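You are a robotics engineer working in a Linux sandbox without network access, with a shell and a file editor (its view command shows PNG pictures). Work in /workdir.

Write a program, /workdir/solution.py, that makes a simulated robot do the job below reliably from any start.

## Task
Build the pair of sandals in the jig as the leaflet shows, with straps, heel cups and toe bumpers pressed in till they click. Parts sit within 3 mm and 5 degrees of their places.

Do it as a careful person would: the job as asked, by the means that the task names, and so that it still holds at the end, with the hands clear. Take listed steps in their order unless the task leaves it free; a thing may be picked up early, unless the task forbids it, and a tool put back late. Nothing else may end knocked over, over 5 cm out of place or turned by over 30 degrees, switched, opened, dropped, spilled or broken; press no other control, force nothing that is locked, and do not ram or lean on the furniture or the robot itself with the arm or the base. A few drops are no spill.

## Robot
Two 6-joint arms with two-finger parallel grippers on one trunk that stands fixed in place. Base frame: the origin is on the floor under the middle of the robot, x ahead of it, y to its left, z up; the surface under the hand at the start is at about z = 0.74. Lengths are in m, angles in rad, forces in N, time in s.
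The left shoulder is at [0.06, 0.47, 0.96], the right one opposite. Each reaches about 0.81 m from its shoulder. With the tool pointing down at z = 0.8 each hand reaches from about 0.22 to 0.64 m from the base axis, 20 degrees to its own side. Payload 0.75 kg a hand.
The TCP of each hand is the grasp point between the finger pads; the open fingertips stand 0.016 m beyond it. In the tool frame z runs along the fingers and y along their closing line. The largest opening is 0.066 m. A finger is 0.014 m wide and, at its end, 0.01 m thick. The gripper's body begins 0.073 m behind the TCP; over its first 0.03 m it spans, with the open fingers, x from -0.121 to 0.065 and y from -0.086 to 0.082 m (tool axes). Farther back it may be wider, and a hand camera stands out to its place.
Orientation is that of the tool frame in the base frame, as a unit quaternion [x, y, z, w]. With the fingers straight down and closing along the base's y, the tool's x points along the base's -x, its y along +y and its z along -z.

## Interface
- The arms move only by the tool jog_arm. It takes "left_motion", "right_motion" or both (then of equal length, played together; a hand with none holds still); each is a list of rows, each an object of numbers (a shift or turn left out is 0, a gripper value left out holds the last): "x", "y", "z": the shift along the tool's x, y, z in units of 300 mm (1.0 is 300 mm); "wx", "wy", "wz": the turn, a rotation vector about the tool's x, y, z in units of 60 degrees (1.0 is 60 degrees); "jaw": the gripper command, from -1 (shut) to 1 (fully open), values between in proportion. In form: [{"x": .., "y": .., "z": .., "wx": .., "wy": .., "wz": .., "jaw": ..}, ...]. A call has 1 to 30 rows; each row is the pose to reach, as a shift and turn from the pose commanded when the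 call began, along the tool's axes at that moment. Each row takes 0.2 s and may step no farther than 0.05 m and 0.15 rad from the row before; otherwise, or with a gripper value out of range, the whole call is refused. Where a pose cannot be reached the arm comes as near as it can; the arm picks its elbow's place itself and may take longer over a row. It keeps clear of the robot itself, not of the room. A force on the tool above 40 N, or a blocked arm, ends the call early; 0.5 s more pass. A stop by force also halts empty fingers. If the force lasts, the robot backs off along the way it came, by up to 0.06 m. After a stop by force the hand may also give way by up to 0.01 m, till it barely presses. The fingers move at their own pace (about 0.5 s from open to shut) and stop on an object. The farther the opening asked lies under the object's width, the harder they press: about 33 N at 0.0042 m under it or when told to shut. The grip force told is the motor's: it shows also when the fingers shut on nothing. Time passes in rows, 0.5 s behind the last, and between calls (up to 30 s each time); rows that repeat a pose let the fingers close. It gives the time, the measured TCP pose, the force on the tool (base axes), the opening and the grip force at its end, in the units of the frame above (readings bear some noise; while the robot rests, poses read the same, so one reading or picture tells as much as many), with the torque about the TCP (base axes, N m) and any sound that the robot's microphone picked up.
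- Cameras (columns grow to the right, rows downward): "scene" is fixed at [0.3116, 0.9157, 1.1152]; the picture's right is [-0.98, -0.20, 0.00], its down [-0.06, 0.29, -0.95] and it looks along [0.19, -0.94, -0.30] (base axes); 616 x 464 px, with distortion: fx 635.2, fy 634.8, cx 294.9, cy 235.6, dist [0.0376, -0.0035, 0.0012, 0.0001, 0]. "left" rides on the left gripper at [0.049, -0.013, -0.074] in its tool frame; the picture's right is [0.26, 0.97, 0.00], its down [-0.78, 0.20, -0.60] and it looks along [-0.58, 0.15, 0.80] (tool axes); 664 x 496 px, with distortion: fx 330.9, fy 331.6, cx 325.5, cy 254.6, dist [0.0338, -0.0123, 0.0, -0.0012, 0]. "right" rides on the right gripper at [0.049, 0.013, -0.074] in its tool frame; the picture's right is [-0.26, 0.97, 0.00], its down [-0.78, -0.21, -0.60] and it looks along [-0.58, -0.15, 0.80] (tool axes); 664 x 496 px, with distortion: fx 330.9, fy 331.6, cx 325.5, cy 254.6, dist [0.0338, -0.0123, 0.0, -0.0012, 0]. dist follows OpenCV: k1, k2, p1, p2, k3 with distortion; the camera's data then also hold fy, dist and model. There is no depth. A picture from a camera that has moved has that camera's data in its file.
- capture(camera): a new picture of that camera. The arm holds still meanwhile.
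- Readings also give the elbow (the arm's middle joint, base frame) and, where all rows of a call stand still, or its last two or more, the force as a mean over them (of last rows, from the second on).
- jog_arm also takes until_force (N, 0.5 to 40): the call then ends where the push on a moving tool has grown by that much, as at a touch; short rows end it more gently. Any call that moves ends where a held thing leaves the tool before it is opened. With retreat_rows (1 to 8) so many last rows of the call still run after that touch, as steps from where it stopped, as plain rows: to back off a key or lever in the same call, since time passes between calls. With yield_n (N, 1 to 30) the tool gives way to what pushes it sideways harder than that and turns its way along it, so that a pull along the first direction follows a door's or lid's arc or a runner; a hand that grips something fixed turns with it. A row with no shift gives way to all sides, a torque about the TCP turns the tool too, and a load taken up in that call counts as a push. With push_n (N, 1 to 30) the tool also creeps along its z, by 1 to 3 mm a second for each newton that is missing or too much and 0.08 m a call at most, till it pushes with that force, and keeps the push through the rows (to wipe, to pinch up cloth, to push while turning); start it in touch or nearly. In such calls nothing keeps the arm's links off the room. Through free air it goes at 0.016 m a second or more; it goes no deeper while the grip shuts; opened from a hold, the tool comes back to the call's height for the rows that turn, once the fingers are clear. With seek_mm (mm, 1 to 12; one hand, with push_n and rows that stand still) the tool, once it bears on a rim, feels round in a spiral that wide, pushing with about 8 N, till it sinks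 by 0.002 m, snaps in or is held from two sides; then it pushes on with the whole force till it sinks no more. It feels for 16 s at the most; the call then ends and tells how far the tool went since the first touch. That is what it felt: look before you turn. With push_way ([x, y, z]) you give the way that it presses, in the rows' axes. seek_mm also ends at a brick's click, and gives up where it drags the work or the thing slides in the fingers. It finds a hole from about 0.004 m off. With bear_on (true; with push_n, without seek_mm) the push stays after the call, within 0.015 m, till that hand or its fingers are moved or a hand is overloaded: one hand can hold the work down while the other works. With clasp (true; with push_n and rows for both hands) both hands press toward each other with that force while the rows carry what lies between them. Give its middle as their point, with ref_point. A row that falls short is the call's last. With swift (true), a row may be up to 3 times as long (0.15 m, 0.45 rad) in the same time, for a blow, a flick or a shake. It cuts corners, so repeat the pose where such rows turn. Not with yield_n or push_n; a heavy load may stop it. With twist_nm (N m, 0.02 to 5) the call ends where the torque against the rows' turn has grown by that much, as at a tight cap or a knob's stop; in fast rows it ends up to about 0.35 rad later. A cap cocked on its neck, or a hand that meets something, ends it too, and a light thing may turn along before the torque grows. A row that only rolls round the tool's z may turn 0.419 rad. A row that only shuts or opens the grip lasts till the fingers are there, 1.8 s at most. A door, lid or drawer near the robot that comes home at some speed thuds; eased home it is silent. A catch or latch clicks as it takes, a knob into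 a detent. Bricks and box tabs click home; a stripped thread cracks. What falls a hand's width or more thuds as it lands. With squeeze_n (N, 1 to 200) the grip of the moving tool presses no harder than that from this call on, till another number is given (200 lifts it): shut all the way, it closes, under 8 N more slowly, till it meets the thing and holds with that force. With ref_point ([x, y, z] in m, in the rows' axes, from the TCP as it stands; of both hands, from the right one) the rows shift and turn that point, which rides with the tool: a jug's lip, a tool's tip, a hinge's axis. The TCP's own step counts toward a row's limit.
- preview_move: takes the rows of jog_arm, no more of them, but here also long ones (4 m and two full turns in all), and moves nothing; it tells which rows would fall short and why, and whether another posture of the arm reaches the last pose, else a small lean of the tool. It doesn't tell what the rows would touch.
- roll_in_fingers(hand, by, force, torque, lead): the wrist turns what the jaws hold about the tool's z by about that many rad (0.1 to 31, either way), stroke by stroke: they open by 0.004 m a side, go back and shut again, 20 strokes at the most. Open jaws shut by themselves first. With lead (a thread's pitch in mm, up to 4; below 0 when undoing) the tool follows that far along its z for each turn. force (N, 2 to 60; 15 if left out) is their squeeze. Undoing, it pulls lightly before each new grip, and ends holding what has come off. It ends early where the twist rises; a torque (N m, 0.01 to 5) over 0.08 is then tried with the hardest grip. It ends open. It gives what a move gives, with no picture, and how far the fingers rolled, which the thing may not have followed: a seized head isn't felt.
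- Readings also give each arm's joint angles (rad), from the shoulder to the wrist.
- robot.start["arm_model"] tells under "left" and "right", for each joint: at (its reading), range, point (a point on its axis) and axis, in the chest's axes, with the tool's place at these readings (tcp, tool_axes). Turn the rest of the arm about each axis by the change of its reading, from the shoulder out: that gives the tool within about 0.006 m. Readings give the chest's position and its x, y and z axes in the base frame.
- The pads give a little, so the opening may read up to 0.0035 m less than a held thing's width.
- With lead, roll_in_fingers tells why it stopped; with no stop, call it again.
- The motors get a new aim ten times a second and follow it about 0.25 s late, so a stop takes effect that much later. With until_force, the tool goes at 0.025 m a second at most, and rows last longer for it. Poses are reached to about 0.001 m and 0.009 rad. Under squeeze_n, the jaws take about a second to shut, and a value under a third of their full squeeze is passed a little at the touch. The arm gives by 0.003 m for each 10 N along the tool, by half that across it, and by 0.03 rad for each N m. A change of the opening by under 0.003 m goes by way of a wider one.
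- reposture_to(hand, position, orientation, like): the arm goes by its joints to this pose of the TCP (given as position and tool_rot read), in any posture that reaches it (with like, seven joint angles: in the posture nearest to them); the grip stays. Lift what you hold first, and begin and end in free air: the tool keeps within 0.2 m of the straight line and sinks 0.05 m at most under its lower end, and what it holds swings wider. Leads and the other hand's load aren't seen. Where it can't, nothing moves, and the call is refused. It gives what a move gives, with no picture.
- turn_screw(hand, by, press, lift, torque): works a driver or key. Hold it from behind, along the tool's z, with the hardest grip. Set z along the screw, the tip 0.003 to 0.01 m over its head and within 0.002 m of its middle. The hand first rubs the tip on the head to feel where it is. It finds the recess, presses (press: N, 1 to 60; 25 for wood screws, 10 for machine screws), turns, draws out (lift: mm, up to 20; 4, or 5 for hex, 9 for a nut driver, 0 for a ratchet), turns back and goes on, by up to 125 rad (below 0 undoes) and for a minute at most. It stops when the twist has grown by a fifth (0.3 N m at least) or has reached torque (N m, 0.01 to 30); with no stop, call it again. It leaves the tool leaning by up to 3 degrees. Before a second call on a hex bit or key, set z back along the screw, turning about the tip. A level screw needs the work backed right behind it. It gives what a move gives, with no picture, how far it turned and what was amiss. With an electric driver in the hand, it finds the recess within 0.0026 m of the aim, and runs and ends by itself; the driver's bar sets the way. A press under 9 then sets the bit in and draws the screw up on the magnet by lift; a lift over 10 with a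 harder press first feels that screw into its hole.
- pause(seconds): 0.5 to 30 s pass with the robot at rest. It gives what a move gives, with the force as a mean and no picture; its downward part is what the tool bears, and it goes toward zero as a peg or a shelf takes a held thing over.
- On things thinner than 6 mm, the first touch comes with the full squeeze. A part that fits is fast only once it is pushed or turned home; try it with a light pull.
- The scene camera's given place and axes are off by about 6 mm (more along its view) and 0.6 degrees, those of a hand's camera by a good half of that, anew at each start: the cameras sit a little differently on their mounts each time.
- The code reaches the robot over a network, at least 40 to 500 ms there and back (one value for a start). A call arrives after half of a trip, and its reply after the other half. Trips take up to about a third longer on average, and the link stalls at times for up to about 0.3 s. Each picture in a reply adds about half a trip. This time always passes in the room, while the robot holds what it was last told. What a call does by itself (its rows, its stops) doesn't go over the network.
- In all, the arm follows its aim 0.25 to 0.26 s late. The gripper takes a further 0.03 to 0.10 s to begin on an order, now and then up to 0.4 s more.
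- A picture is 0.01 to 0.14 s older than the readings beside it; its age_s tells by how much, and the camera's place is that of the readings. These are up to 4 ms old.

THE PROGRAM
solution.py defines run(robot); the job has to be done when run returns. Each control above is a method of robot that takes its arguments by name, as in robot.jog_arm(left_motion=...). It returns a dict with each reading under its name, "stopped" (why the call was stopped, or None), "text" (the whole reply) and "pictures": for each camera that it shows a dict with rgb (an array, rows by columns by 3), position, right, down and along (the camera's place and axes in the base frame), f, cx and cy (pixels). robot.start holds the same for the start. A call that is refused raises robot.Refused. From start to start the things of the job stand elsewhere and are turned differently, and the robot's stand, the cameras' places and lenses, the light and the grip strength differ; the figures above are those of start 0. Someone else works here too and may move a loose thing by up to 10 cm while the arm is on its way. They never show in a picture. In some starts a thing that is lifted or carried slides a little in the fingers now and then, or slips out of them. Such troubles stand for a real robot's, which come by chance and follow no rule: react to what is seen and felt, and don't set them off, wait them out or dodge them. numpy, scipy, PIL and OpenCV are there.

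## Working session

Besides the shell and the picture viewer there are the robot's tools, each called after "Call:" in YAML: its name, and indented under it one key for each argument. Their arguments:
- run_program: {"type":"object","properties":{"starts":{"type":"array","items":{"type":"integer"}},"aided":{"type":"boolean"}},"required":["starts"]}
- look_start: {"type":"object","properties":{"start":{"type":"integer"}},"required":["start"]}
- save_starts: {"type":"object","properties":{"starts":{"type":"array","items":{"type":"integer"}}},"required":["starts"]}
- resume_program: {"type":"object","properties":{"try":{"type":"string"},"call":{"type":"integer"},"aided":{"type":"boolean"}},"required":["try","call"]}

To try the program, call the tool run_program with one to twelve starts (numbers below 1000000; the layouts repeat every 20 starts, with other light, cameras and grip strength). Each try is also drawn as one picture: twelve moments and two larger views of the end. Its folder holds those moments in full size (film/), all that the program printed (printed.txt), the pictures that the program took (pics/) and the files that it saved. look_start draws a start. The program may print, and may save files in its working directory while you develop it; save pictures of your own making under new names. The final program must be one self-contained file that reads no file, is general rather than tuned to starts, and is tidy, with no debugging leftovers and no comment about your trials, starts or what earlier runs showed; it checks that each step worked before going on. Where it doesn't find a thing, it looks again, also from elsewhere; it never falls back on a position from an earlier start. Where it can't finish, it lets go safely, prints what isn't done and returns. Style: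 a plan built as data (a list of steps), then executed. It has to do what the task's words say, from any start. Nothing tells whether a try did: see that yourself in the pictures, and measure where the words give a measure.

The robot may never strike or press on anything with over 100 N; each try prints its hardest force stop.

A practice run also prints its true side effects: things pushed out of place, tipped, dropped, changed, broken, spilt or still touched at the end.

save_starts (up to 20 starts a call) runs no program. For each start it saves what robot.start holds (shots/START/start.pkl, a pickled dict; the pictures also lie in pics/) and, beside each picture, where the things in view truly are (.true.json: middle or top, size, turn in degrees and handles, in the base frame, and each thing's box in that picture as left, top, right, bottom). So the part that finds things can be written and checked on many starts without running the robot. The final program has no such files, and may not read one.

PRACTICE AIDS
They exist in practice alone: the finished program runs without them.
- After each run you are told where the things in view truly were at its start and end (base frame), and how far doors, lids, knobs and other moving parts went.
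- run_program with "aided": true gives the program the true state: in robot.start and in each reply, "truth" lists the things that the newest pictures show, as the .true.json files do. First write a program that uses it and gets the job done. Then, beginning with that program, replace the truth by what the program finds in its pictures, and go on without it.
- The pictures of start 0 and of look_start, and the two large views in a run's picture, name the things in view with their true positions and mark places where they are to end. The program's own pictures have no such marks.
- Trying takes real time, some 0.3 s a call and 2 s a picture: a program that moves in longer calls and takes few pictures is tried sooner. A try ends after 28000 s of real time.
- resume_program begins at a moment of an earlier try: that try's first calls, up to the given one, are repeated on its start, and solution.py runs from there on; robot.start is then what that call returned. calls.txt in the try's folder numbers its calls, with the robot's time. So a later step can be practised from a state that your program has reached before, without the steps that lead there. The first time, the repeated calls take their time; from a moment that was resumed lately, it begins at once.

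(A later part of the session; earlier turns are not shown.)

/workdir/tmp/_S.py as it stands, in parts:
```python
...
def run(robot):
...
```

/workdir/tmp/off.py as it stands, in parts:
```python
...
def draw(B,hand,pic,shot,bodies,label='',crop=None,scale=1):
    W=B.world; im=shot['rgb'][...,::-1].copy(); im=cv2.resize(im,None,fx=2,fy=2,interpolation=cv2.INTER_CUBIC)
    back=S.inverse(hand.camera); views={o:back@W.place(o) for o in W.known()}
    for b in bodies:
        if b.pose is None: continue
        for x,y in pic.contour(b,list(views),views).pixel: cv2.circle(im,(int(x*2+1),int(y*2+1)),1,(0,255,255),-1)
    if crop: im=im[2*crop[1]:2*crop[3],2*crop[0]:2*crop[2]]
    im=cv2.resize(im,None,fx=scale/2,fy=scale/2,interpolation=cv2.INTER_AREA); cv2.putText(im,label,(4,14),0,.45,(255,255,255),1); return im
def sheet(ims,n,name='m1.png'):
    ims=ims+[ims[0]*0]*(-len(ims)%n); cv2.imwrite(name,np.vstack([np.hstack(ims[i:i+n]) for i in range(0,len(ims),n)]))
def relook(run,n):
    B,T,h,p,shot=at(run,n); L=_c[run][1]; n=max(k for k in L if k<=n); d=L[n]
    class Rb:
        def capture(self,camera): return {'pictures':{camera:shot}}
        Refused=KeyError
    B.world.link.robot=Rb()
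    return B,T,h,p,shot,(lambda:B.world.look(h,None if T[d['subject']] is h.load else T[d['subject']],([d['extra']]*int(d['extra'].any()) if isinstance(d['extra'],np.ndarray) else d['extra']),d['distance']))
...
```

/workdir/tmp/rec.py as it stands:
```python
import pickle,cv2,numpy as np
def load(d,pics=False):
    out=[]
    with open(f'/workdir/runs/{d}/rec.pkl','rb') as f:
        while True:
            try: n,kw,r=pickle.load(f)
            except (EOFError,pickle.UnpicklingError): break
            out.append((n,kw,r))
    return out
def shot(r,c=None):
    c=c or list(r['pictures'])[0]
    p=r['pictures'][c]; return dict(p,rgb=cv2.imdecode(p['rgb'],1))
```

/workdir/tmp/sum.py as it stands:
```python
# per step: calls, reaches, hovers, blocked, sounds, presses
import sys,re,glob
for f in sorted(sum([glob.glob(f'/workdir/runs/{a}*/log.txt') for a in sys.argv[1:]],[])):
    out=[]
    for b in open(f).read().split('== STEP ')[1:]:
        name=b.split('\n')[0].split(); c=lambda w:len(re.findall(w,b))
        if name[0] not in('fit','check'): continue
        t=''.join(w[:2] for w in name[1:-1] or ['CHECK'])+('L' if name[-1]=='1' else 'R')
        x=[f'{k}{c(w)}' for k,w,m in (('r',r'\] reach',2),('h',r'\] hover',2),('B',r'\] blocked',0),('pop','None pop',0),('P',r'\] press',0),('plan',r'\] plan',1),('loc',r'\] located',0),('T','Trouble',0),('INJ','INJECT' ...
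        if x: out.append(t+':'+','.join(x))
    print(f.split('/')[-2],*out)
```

Call:
run_program:
  starts: [74,75,76,77,78,79]
  aided: true

```text
start 74: the program ran to its end; ended at 1024 s after 461 calls; force stops 0; side effects: none; picture: runs/033_start74/film.png
truly, at the start (base frame, m): left outsole middle [0.471, 0.141, 0.746], turned -1.0 degrees; left footbed middle [0.46, 0.255, 0.746], turned 6.0 degrees; heel cushion middle [0.387, 0.351, 0.75], turned -1.0 degrees; ball cushion middle [0.476, 0.376, 0.75], turned -4.0 degrees; shank middle [0.544, 0.348, 0.747], turned -2.0 degrees; right outsole middle [0.489, -0.232, 0.746], turned -5.0 degrees; right footbed middle [0.477, -0.334, 0.746], turned -2.0 degrees; heel cushion middle [0.42, -0.465, 0.75], turned -28.0 degrees; ball cushion middle [0.475, -0.485, 0.75], turned -36.0 degrees; shank middle [0.577, -0.47, 0.747], turned -11.0 degrees; heel cup middle [0.64, -0.007, 0.77], turned 0.0 degrees; toe bumper middle [0.64, 0.076, 0.762], turned 0.0 degrees; instep strap middle [0.64, 0.159, 0.777], turned 0.0 degrees; middle strap middle [0.64, 0.242, 0.772], turned 0.0 degrees; toe strap middle [0.64, 0.325, 0.768], turned 0.0 degrees; heel cup middle [0.64, -0.093, 0.77], turned 0.0 degrees
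truly, at the end (base frame, m): left outsole middle [0.464, 0.01, 0.751], turned 0.0 degrees; left footbed middle [0.464, 0.01, 0.763], turned 0.0 degrees; heel cushion middle [0.4, 0.012, 0.76], turned 0.0 degrees; ball cushion middle [0.501, 0.01, 0.76], turned 1.0 degrees; right outsole middle [0.464, -0.11, 0.751], turned 0.0 degrees; right footbed middle [0.464, -0.11, 0.763], turned 0.0 degrees; heel cushion middle [0.4, -0.112, 0.76], turned -39.0 degrees; ball cushion middle [0.501, -0.11, 0.76], turned -2.0 degrees; heel cup middle [0.378, 0.012, 0.777], turned 2.0 degrees; toe bumper middle [0.551, 0.006, 0.769], turned 0.0 degrees; instep strap middle [0.451, 0.012, 0.784], turned 1.0 degrees; middle strap middle [0.483, 0.012, 0.779], turned 1.0 degrees; toe strap middle [0.515, 0.009, 0.774], turned 0.0 degrees; heel cup middle [0.378, -0.112, 0.777], turned 0.0 degrees; toe bumper middle [0.551, -0.106, 0.769], turned 0.0 degrees; instep strap middle [0.451, -0.113, 0.784], turned -1.0 degrees
Both sandals are built.
calls 461 pics 124 real 944 cpu 148

start 75: the program ran to its end; ended at 1033 s after 500 calls; force stops 0; side effects: none; picture: runs/033_start75/film.png
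truly, at the start (base frame, m): left outsole middle [0.481, 0.135, 0.746], turned -7.0 degrees; left footbed middle [0.501, 0.25, 0.746], turned 0.0 degrees; heel cushion middle [0.349, 0.36, 0.75], turned -21.0 degrees; ball cushion middle [0.429, 0.375, 0.75], turned 10.0 degrees; shank middle [0.566, 0.378, 0.747], turned 30.0 degrees; right outsole middle [0.492, -0.249, 0.746], turned 6.0 degrees; right footbed middle [0.501, -0.368, 0.746], turned 1.0 degrees; heel cushion middle [0.361, -0.403, 0.75], turned 30.0 degrees; ball cushion middle [0.444, -0.471, 0.75], turned -4.0 degrees; shank middle [0.531, -0.442, 0.747], turned -29.0 degrees; heel cup middle [0.64, -0.007, 0.77], turned 0.0 degrees; toe bumper middle [0.64, 0.076, 0.762], turned 0.0 degrees; instep strap middle [0.64, 0.159, 0.777], turned 0.0 degrees; middle strap middle [0.64, 0.242, 0.772], turned 0.0 degrees; toe strap middle [0.64, 0.325, 0.768], turned 0.0 degrees; heel cup middle [0.64, -0.093, 0.77], turned 0.0 degrees
truly, at the end (base frame, m): left outsole middle [0.464, 0.01, 0.751], turned 0.0 degrees; left footbed middle [0.464, 0.01, 0.763], turned 1.0 degrees; heel cushion middle [0.399, 0.012, 0.76], turned -22.0 degrees; ball cushion middle [0.5, 0.011, 0.76], turned 1.0 degrees; right outsole middle [0.464, -0.11, 0.751], turned 0.0 degrees; right footbed middle [0.464, -0.11, 0.763], turned 0.0 degrees; heel cushion middle [0.399, -0.112, 0.76], turned 22.0 degrees; ball cushion middle [0.5, -0.111, 0.76], turned -1.0 degrees; heel cup middle [0.378, 0.011, 0.777], turned 1.0 degrees; toe bumper middle [0.551, 0.006, 0.769], turned 1.0 degrees; instep strap middle [0.451, 0.012, 0.784], turned 1.0 degrees; middle strap middle [0.483, 0.012, 0.779], turned 1.0 degrees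; toe strap middle [0.515, 0.009, 0.774], turned 0.0 degrees; heel cup middle [0.378, -0.112, 0.777], turned 0.0 degrees; toe bumper middle [0.551, -0.106, 0.769], turned 0.0 degrees; instep strap middle [0.451, -0.113, 0.784], turned 0.0 degrees
Both sandals are built.
calls 500 pics 132 real 1019 cpu 159

start 76: the program ran to its end; ended at 1045 s after 497 calls; force stops 0; side effects: none; picture: runs/033_start76/film.png
truly, at the start (base frame, m): left outsole middle [0.48, 0.133, 0.746], turned -4.0 degrees; left footbed middle [0.429, 0.255, 0.746], turned 6.0 degrees; heel cushion middle [0.361, 0.377, 0.75], turned -33.0 degrees; ball cushion middle [0.447, 0.383, 0.75], turned -24.0 degrees; shank middle [0.522, 0.336, 0.747], turned -14.0 degrees; right outsole middle [0.441, -0.227, 0.746], turned 3.0 degrees; right footbed middle [0.434, -0.363, 0.746], turned 2.0 degrees; heel cushion middle [0.382, -0.456, 0.75], turned -8.0 degrees; ball cushion middle [0.449, -0.472, 0.75], turned -28.0 degrees; shank middle [0.527, -0.455, 0.747], turned -27.0 degrees; heel cup middle [0.64, -0.007, 0.77], turned 0.0 degrees; toe bumper middle [0.64, 0.076, 0.762], turned 0.0 degrees; instep strap middle [0.64, 0.159, 0.777], turned 0.0 degrees; middle strap middle [0.64, 0.242, 0.772], turned 0.0 degrees; toe strap middle [0.64, 0.325, 0.768], turned 0.0 degrees; heel cup middle [0.64, -0.093, 0.77], turned 0.0 degrees
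truly, at the end (base frame, m): left outsole middle [0.464, 0.01, 0.751], turned 0.0 degrees; left footbed middle [0.464, 0.01, 0.763], turned 0.0 degrees; heel cushion middle [0.399, 0.012, 0.76], turned -22.0 degrees; ball cushion middle [0.5, 0.01, 0.76], turned 0.0 degrees; right outsole middle [0.464, -0.11, 0.751], turned -1.0 degrees; right footbed middle [0.464, -0.11, 0.763], turned -1.0 degrees; heel cushion middle [0.4, -0.112, 0.76], turned -11.0 degrees; ball cushion middle [0.501, -0.11, 0.76], turned -1.0 degrees; heel cup middle [0.378, 0.012, 0.777], turned 0.0 degrees; toe bumper middle [0.551, 0.006, 0.769], turned 1.0 degrees; instep strap middle [0.451, 0.013, 0.784], turned 1.0 degrees; middle strap middle [0.483, 0.012, 0.779], turned 1.0 degrees; toe strap middle [0.515, 0.009, 0.774], turned 1.0 degrees; heel cup middle [0.378, -0.111, 0.777], turned 0.0 degrees; toe bumper middle [0.551, -0.106, 0.769], turned -1.0 degrees; instep strap middle [0.451, -0.112, 0.784], turned -1.0 degrees
Trouble: the right outsole slipped from the fingers. Trouble: the left heel cup slipped from the fingers. Both sandals are built.
calls 497 pics 133 real 1028 cpu 169

start 77: the program ran to its end; ended at 2299 s after 1030 calls; force stops 0; side effects: none; picture: runs/033_start77/film.png
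truly, at the start (base frame, m): left outsole middle [0.461, 0.141, 0.746], turned 0.0 degrees; left footbed middle [0.445, 0.269, 0.746], turned 0.0 degrees; heel cushion middle [0.351, 0.368, 0.75], turned -12.0 degrees; ball cushion middle [0.441, 0.363, 0.75], turned 19.0 degrees; shank middle [0.552, 0.363, 0.747], turned 5.0 degrees; right outsole middle [0.441, -0.221, 0.746], turned -2.0 degrees; right footbed middle [0.44, -0.323, 0.746], turned 5.0 degrees; heel cushion middle [0.338, -0.48, 0.75], turned 11.0 degrees; ball cushion middle [0.448, -0.427, 0.75], turned 15.0 degrees; shank middle [0.522, -0.413, 0.747], turned -6.0 degrees; heel cup middle [0.64, -0.007, 0.77], turned 0.0 degrees; toe bumper middle [0.64, 0.076, 0.762], turned 0.0 degrees; instep strap middle [0.64, 0.159, 0.777], turned 0.0 degrees; middle strap middle [0.64, 0.242, 0.772], turned 0.0 degrees; toe strap middle [0.64, 0.325, 0.768], turned 0.0 degrees; heel cup middle [0.64, -0.093, 0.77], turned 0.0 degrees
truly, at the end (base frame, m): left outsole middle [0.464, 0.01, 0.751], turned 0.0 degrees; left footbed middle [0.464, 0.01, 0.763], turned 0.0 degrees; heel cushion middle [0.4, 0.011, 0.76], turned -4.0 degrees; ball cushion middle [0.501, 0.011, 0.76], turned 1.0 degrees; right outsole middle [0.464, -0.109, 0.751], turned 0.0 degrees; right footbed middle [0.464, -0.11, 0.763], turned 0.0 degrees; heel cushion middle [0.399, -0.112, 0.76], turned 12.0 degrees; ball cushion middle [0.5, -0.11, 0.76], turned -1.0 degrees; heel cup middle [0.378, 0.011, 0.777], turned 1.0 degrees; toe bumper middle [0.551, 0.006, 0.769], turned 1.0 degrees; instep strap middle [0.64, 0.159, 0.777], turned 0.0 degrees; middle strap middle [0.443, 0.193, 0.748], turned 31.0 degrees;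 toe strap middle [0.515, 0.009, 0.774], turned 1.0 degrees; heel cup middle [0.378, -0.112, 0.777], turned 0.0 degrees; toe bumper middle [0.551, -0.105, 0.769], turned 0.0 degrees; instep strap middle [0.64, -0.259, 0.777], turned 0.0 degrees
Trouble: the left middle strap will not go into its place. Trouble: the left middle strap will not go into its place. Trouble: the left middle strap will not go into its place. Trouble: the left middle strap will not go into its place. Trouble: the left middle strap will not go into its place. Not done: left instep strap, right instep strap, left middle
calls 1030 pics 261 real 1925 cpu 369

start 78: the program ran to its end; ended at 678 s after 237 calls; force stops 0; side effects: none; picture: runs/033_start78/film.png
truly, at the start (base frame, m): left outsole middle [0.493, 0.152, 0.746], turned -3.0 degrees; left footbed middle [0.488, 0.265, 0.746], turned 4.0 degrees; heel cushion middle [0.342, 0.258, 0.75], turned 2.0 degrees; ball cushion middle [0.453, 0.375, 0.75], turned 11.0 degrees; shank middle [0.564, 0.366, 0.747], turned 3.0 degrees; right outsole middle [0.453, -0.256, 0.746], turned 1.0 degrees; right footbed middle [0.428, -0.363, 0.746], turned -4.0 degrees; heel cushion middle [0.404, -0.493, 0.75], turned -11.0 degrees; ball cushion middle [0.464, -0.489, 0.75], turned -38.0 degrees; shank middle [0.491, -0.439, 0.747], turned 25.0 degrees; heel cup middle [0.64, -0.007, 0.77], turned 0.0 degrees; toe bumper middle [0.64, 0.076, 0.762], turned 0.0 degrees; instep strap middle [0.64, 0.159, 0.777], turned 0.0 degrees; middle strap middle [0.64, 0.242, 0.772], turned 0.0 degrees; toe strap middle [0.64, 0.325, 0.768], turned 0.0 degrees; heel cup middle [0.64, -0.093, 0.77], turned 0.0 degrees
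truly, at the end (base frame, m): left outsole middle [0.464, 0.01, 0.751], turned 0.0 degrees; left footbed middle [0.488, 0.265, 0.746], turned 4.0 degrees; heel cushion middle [0.399, 0.011, 0.76], turned 9.0 degrees; ball cushion middle [0.501, 0.014, 0.764], turned 3.0 degrees; shank middle [0.448, 0.013, 0.757], turned 1.0 degrees; right outsole middle [0.465, -0.11, 0.751], turned 0.0 degrees; right footbed middle [0.428, -0.363, 0.746], turned -4.0 degrees; heel cushion middle [0.404, -0.493, 0.75], turned -11.0 degrees; ball cushion middle [0.464, -0.489, 0.75], turned -38.0 degrees; shank middle [0.449, -0.112, 0.757], turned -1.0 degrees; heel cup middle [0.64, -0.007, 0.77], turned 0.0 degrees; toe bumper middle [0.64, 0.076, 0.762], turned 0.0 degrees; instep strap middle [0.64, 0.159, 0.777], turned 0.0 degrees; middle strap middle [0.64, 0.242, 0.772], turned 0.0 degrees; toe strap middle [0.64, 0.325, 0.768], turned 0.0 degrees; heel cup middle [0.64, -0.093, 0.77], turned 0.0 degrees
Trouble: the left hand did not get to the left ball cushion. Trouble: the left hand did not get to the left ball cushion. Trouble: the left hand did not get to the left ball cushion. Trouble: the left hand did not get to the left ball cushion. Trouble: the left hand did not get to the left ball cushion. Not done: left footbed, right footbed, right heel cushion, l
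calls 237 pics 65 real 681 cpu 225

start 79: the program ran to its end; ended at 1041 s after 495 calls; force stops 0; side effects: none; picture: runs/033_start79/film.png
truly, at the start (base frame, m): left outsole middle [0.496, 0.141, 0.746], turned 1.0 degrees; left footbed middle [0.487, 0.256, 0.746], turned -4.0 degrees; heel cushion middle [0.345, 0.351, 0.75], turned 23.0 degrees; ball cushion middle [0.503, 0.388, 0.75], turned 4.0 degrees; shank middle [0.409, 0.346, 0.747], turned -29.0 degrees; right outsole middle [0.427, -0.256, 0.746], turned 1.0 degrees; right footbed middle [0.461, -0.358, 0.746], turned 3.0 degrees; heel cushion middle [0.383, -0.438, 0.75], turned -16.0 degrees; ball cushion middle [0.436, -0.459, 0.75], turned 22.0 degrees; shank middle [0.52, -0.467, 0.747], turned -21.0 degrees; heel cup middle [0.64, -0.007, 0.77], turned 0.0 degrees; toe bumper middle [0.64, 0.076, 0.762], turned 0.0 degrees; instep strap middle [0.64, 0.159, 0.777], turned 0.0 degrees; middle strap middle [0.64, 0.242, 0.772], turned 0.0 degrees; toe strap middle [0.64, 0.325, 0.768], turned 0.0 degrees; heel cup middle [0.64, -0.093, 0.77], turned 0.0 degrees
truly, at the end (base frame, m): left outsole middle [0.464, 0.01, 0.751], turned 0.0 degrees; left footbed middle [0.464, 0.011, 0.763], turned 0.0 degrees; heel cushion middle [0.4, 0.012, 0.76], turned 23.0 degrees; ball cushion middle [0.501, 0.011, 0.76], turned 1.0 degrees; right outsole middle [0.464, -0.11, 0.751], turned 0.0 degrees; right footbed middle [0.464, -0.11, 0.763], turned -1.0 degrees; heel cushion middle [0.4, -0.111, 0.76], turned -22.0 degrees; ball cushion middle [0.5, -0.11, 0.76], turned -1.0 degrees; heel cup middle [0.378, 0.012, 0.777], turned 0.0 degrees; toe bumper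 middle [0.551, 0.006, 0.769], turned 1.0 degrees; instep strap middle [0.451, 0.013, 0.784], turned 0.0 degrees; middle strap middle [0.483, 0.012, 0.779], turned 0.0 degrees; toe strap middle [0.515, 0.009, 0.774], turned 0.0 degrees; heel cup middle [0.378, -0.112, 0.777], turned 0.0 degrees; toe bumper middle [0.551, -0.106, 0.769], turned -1.0 degrees; instep strap middle [0.451, -0.113, 0.784], turned -1.0 degrees
Both sandals are built.
calls 495 pics 135 real 1029 cpu 165
```

```bash
cd /workdir && cp tmp/final_031.py solution.py && python tmp/sum.py 033; grep -h "Trouble\|aside\|force on" runs/033_*/log.txt | cut -c1-150
```

```text
033_start74 hecuL:r4 bacuL:h4,B1 foR:h3 tostL:pop1,P2,INJ1 instL:INJ1 tostR:INJ1 mistR:pop1,P2,INJ1
033_start75 ouR:plan2,loc1 shR:h3 hecuR:r3,INJ1 tobuR:r5 tostL:INJ1 mistL:pop1,P2 instL:r4,pop1,P1,INJ1 mistR:pop1,P1 instR:INJ1
033_start76 ouR:plan2,loc1,T1 hecuL:r3,plan2,loc1,T1,INJ1 tobuR:pop1,P3 tostL:B1 mistL:r3,pop1,P1,INJ1 instL:INJ1 tostR:r3,INJ1
033_start77 hecuR:r4,pop1,P1 hecuL:r4 tobuR:INJ1 tobuL:pop1,P1 mistL:h4,plan41,loc40,T6,INJ1
033_start78 hecuL:h3,B1 bacuL:r13,plan13,loc6,T6
033_start79 ouL:r3,plan2,loc1 ouR:plan2,loc1 hecuL:r3 tobuR:pop1,P2,INJ1 tostL:pop1,P1 instL:pop1,P2,INJ1 tostR:INJ1
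Trouble: the right outsole slipped from the fingers.
Trouble: the left heel cup slipped from the fingers.
Trouble: the arm does not reach the left footbed with the left middle strap as it sits in the fingers.
[380] aside left middle strap 169 365 None [-13.  49.  28.]
Trouble: the left middle strap will not go into its place.
Trouble: the left middle strap will not go into its place.
Trouble: the left middle strap will not go into its place.
Trouble: the left middle strap will not go into its place.
Trouble: the left middle strap will not go into its place.
Trouble: the left hand did not get to the left ball cushion.
Trouble: the left hand did not get to the left ball cushion.
Trouble: the left hand did not get to the left ball cushion.
Trouble: the left hand did not get to the left ball cushion.
Trouble: the left hand did not get to the left ball cushion.
Trouble: the left hand did not get to the left ball cushion.
```

```bash
cd /workdir && awk '/STEP fit ball cushion 1/{f=1} f' runs/033_start78/log.txt | cut -c1-170 | head -48; echo ------; awk '/STEP fit middle strap 1/{f=1} f' runs/033_start77/log.txt | cut -c1-170 | grep -v draw | head -36
```

```text
[114] == STEP fit ball cushion 1
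[114] plan left ball cushion left [ 0  0 14 22  0  0] (22, 0) cost 14 start 8 end 7 site 0 1 
[117] seen 0.97 [-2.2 -1.8  0.  -0.  -0.  -2.5]
[119] reach [-0.4  0.4  0.6  0.2 -0.   0.1]
[120] gap 0.021 0.022
[121] held 0.95 [-0.9 -0.   0.2  0.   0.1  0. ]
[129] hover 3 [-0.4  0.8 11.2 -0.3 -0.1 -0.1] 0.91
[130] sink 2.5 1.5 [-0.3 -1.3  3.9  0.3  0.1  0.1] 0
[131] sink 0 4 [ 1.2 -3.2  6.1 -0.2 -0.4 -0.2] 0
[132] sink 0 8 [ 0.9 -3.2  6.  -0.6 -0.1 -0.1] 0
[134] placed left ball cushion [  4.4  -2.    5.8 -36.2 -16.6  -3.6] 0.87 0
[138] examine left ball cushion 0.88 [-0.5 -1.3  1.5 -5.7  2.5  0.3]
[140] examine left ball cushion 0.95 [ 0.1  0.6 -0.1 -0.9  1.  -1.4]
[140] located left ball cushion True [ 0.4979 -0.0093  0.7569] [-43. -13.  -2.]
[140] plan left ball cushion right [ 0  0 14 32 90  0] (60, 0) cost 785 start 366 end 368 site 0 1 
[140] plan left ball cushion left [  0   0  14  32 -90   0] (-28, 0) cost 563 start 365 end 37 site 14 49 
[144] seen 0.95 [-1.2 -0.9  0.5 -1.4  1.6  0.5]
[145] reach [ 3.1  1.7  6.6 -0.1 -0.5  0.1]
[146] reach [ 4.7  0.8  7.6 -0.5 -0.6  0.1]
Trouble: the left hand did not get to the left ball cushion.
[154] examine left ball cushion 0.91 [ 0.3 -0.3  0.   1.   0.2  0.8]
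[156] examine left ball cushion 0.92 [-0.   0.5  0.  -0.4  0.6 -0.5]
[156] located left ball cushion True [ 0.4962 -0.0092  0.7569] [-43.  -9.  -1.]
[156] plan left ball cushion left [ 0  0 14 32 90  0] (20, 0) cost 756 start 382 end 349 site 0 1 
[156] plan left ball cushion left [ 0  0 14 32 90  0] (6, 0) cost 542 start 375 end 5 site 14 49 
[161] seen 0.83 [-0.6 -0.5  0.4 -0.1  0.5 -0.1]
[162] reach [ 3.8 -1.6  6.2 -0.5 -0.3  0.6]
[163] reach [ 3.8 -2.9  6.3 -0.9 -0.3  0.4]
Trouble: the left hand did not get to the left ball cushion.
[171] examine left ball cushion 0.9 [ 0.3 -0.4 -0.1  0.3 -0.6  0.1]
[173] examine left ball cushion 0.94 [ 0.   0.5  0.  -0.4  0.4 -0.3]
[173] located left ball cushion True [ 0.4959 -0.0094  0.7569] [-44.  -7.  -1.]
[173] plan left ball cushion left [  0   0  14  32 -90   0] (20, 0) cost 784 start 380 end 349 site 0 1 
[173] plan left ball cushion left [  0   0  14  32 -90   0] (6, 0) cost 568 start 373 end 5 site 14 49 
[178] seen 0.79 [-0.6 -0.5  0.3 -0.   0.2 -0. ]
[179] reach [ 4.2 -0.6  7.  -0.7 -0.4  0.3]
[180] reach [ 1.9 -2.   6.2 -0.8 -0.1  0.2]
Trouble: the left hand did not get to the left ball cushion.
[188] examine left ball cushion 0.92 [ 0.1 -0.3 -0.   0.6 -0.5  0. ]
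[190] examine left ball cushion 0.94 [ 0.   0.4 -0.  -0.3  0.1 -0.2]
[190] located left ball cushion True [ 0.4956 -0.0094  0.7569] [-44.  -7.  -0.]
[190] plan left ball cushion left [ 0  0 14 32 90  0] (20, 0) cost 783 start 379 end 349 site 0 1 
[190] plan left ball cushion left [ 0  0 14 32 90  0] (6, 0) cost 567 start 372 end 5 site 14 49 
[195] seen 0.82 [-0.5 -0.5  0.3 -0.   0.1 -0.1]
[196] reach [ 2.5 -1.2  5.4 -0.3 -0.1  0. ]
[197] reach [ 2.3 -1.   4.5 -0.6 -0.2  0.3]
Trouble: the left hand did not get to the left ball cushion.
[205] examine left ball cushion 0.92 [ 0.2 -0.3 -0.1  0.7 -0.9 -0.1]
------
[343] == STEP fit middle strap 1
[343] plan left middle strap left [ 0  0 10 60  0  0] (16, 0) cost 12 start 9 end 4 site 0 1 
[347] seen 0.81 [ 0.1  0.   0.   0.  -0.  -0.1]
[348] reach [ 0.8 -0.7  0.2  0.1 -0.2  0. ]
[349] gap 0.0596 0.06
[350] held 0.63 [ 0.1 -0.3 -0.8  0.2 -0.2  0.3]
   !! INJECT drag left middle strap
[362] hover 4 [-8.9 10.9 18.5  0.2  0.   0.1] 0.77
[368] hover 4 [-8.5  9.6 18.7  0.1  0.3  0.1] 0.78
[374] hover 4 [-7.9 10.4 18.6  0.1  0.2 -0.1] 0.78
[380] hover 4 [-9.7 11.1 18.8  0.3  0.5 -0.2] 0.78
Trouble: the arm does not reach the left footbed with the left middle strap as it sits in the fingers.
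[380] aside left middle strap 169 365 None [-13.  49.  28.]
[385] sink -1 2 [-0.9  1.9 -1.5  0.4  0.7  0.3] 5
[387] placed left middle strap [-0.9  1.9 -1.5  0.4  0.7  0.3] 0.25 5
[392] examine left middle strap 0.71 [ 0.6  0.2  0.3 -0.4 -0.  -0.3]
[396] examine left middle strap 0.73 [ 0.5 -0.5 -0.3 -0.2 -0.1  0.2]
[396] located left middle strap True [0.4315 0.1886 0.7481] [-20.  88.  20.]
[396] plan left middle strap left [ 0  0 10 60  0  0] (-44, 0) cost 134 start 39 end 66 site 0 1 
[401] seen 0.34 [-0.1  0.4  0.   0.   0.   0. ]
[408] examine left middle strap 0.72 [ 0.3  0.2  0.1 -0.3  0.  -0.4]
[412] examine left middle strap 0.72 [ 0.3  0.4 -0.1 -0.1 -0.1  0.2]
[412] located left middle strap True [0.4312 0.1895 0.7482] [-20.  88.  20.]
[412] plan left middle strap left [ 0  0 10 60  0  0] (-44, 0) cost 134 start 39 end 66 site 0 1 
[417] seen 0.31 [0.  0.1 0.  0.  0.  0. ]
[424] examine left middle strap 0.71 [ 0.2  0.1  0.2 -0.3  0.1 -0.3]
[428] examine left middle strap 0.72 [ 0.5  0.1 -0.  -0.1 -0.1  0.3]
[428] located left middle strap True [0.4313 0.1891 0.7482] [-20.  88.  20.]
[428] plan left middle strap left [ 0  0 10 60  0  0] (-44, 0) cost 134 start 39 end 66 site 0 1 
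[433] seen 0.31 [ 0.  0. -0.  0. -0.  0.]
[440] examine left middle strap 0.7 [ 0.1  0.2  0.2 -0.4 -0.  -0.5]
[444] examine left middle strap 0.73 [ 0.5  0.3  0.  -0.1 -0.   0.2]
[444] located left middle strap True [0.4311 0.1894 0.7483] [-20.  88.  21.]
[444] plan left middle strap left [ 0  0 10 60  0  0] (-44, 0) cost 135 start 39 end 66 site 0 1 
[449] seen 0.32 [ 0.  -0.1 -0.  -0.  -0.  -0. ]
[456] examine left middle strap 0.71 [ 0.2  0.2  0.  -0.4 -0.2 -0.4]
```

```bash
cd /workdir/tmp && cat > q4.py <<'E'
from off import *
ims=[]
for run,name,ns in(('033_start78','left ball cushion',(129,134,140,161)),('033_start77','left middle strap',(362,387,396,401))):
    for n in ns:
        B,T,h,p,shot,go=relook(run,n); pic=go()
        ims.append(draw(B,h,pic,shot,[T[name]],f'{run[-2:]} {n}',crop=(130,30,530,380),scale=.95))
sheet(ims,4)
E
OMP_NUM_THREADS=1 python q4.py
```

```text
(no output)
```

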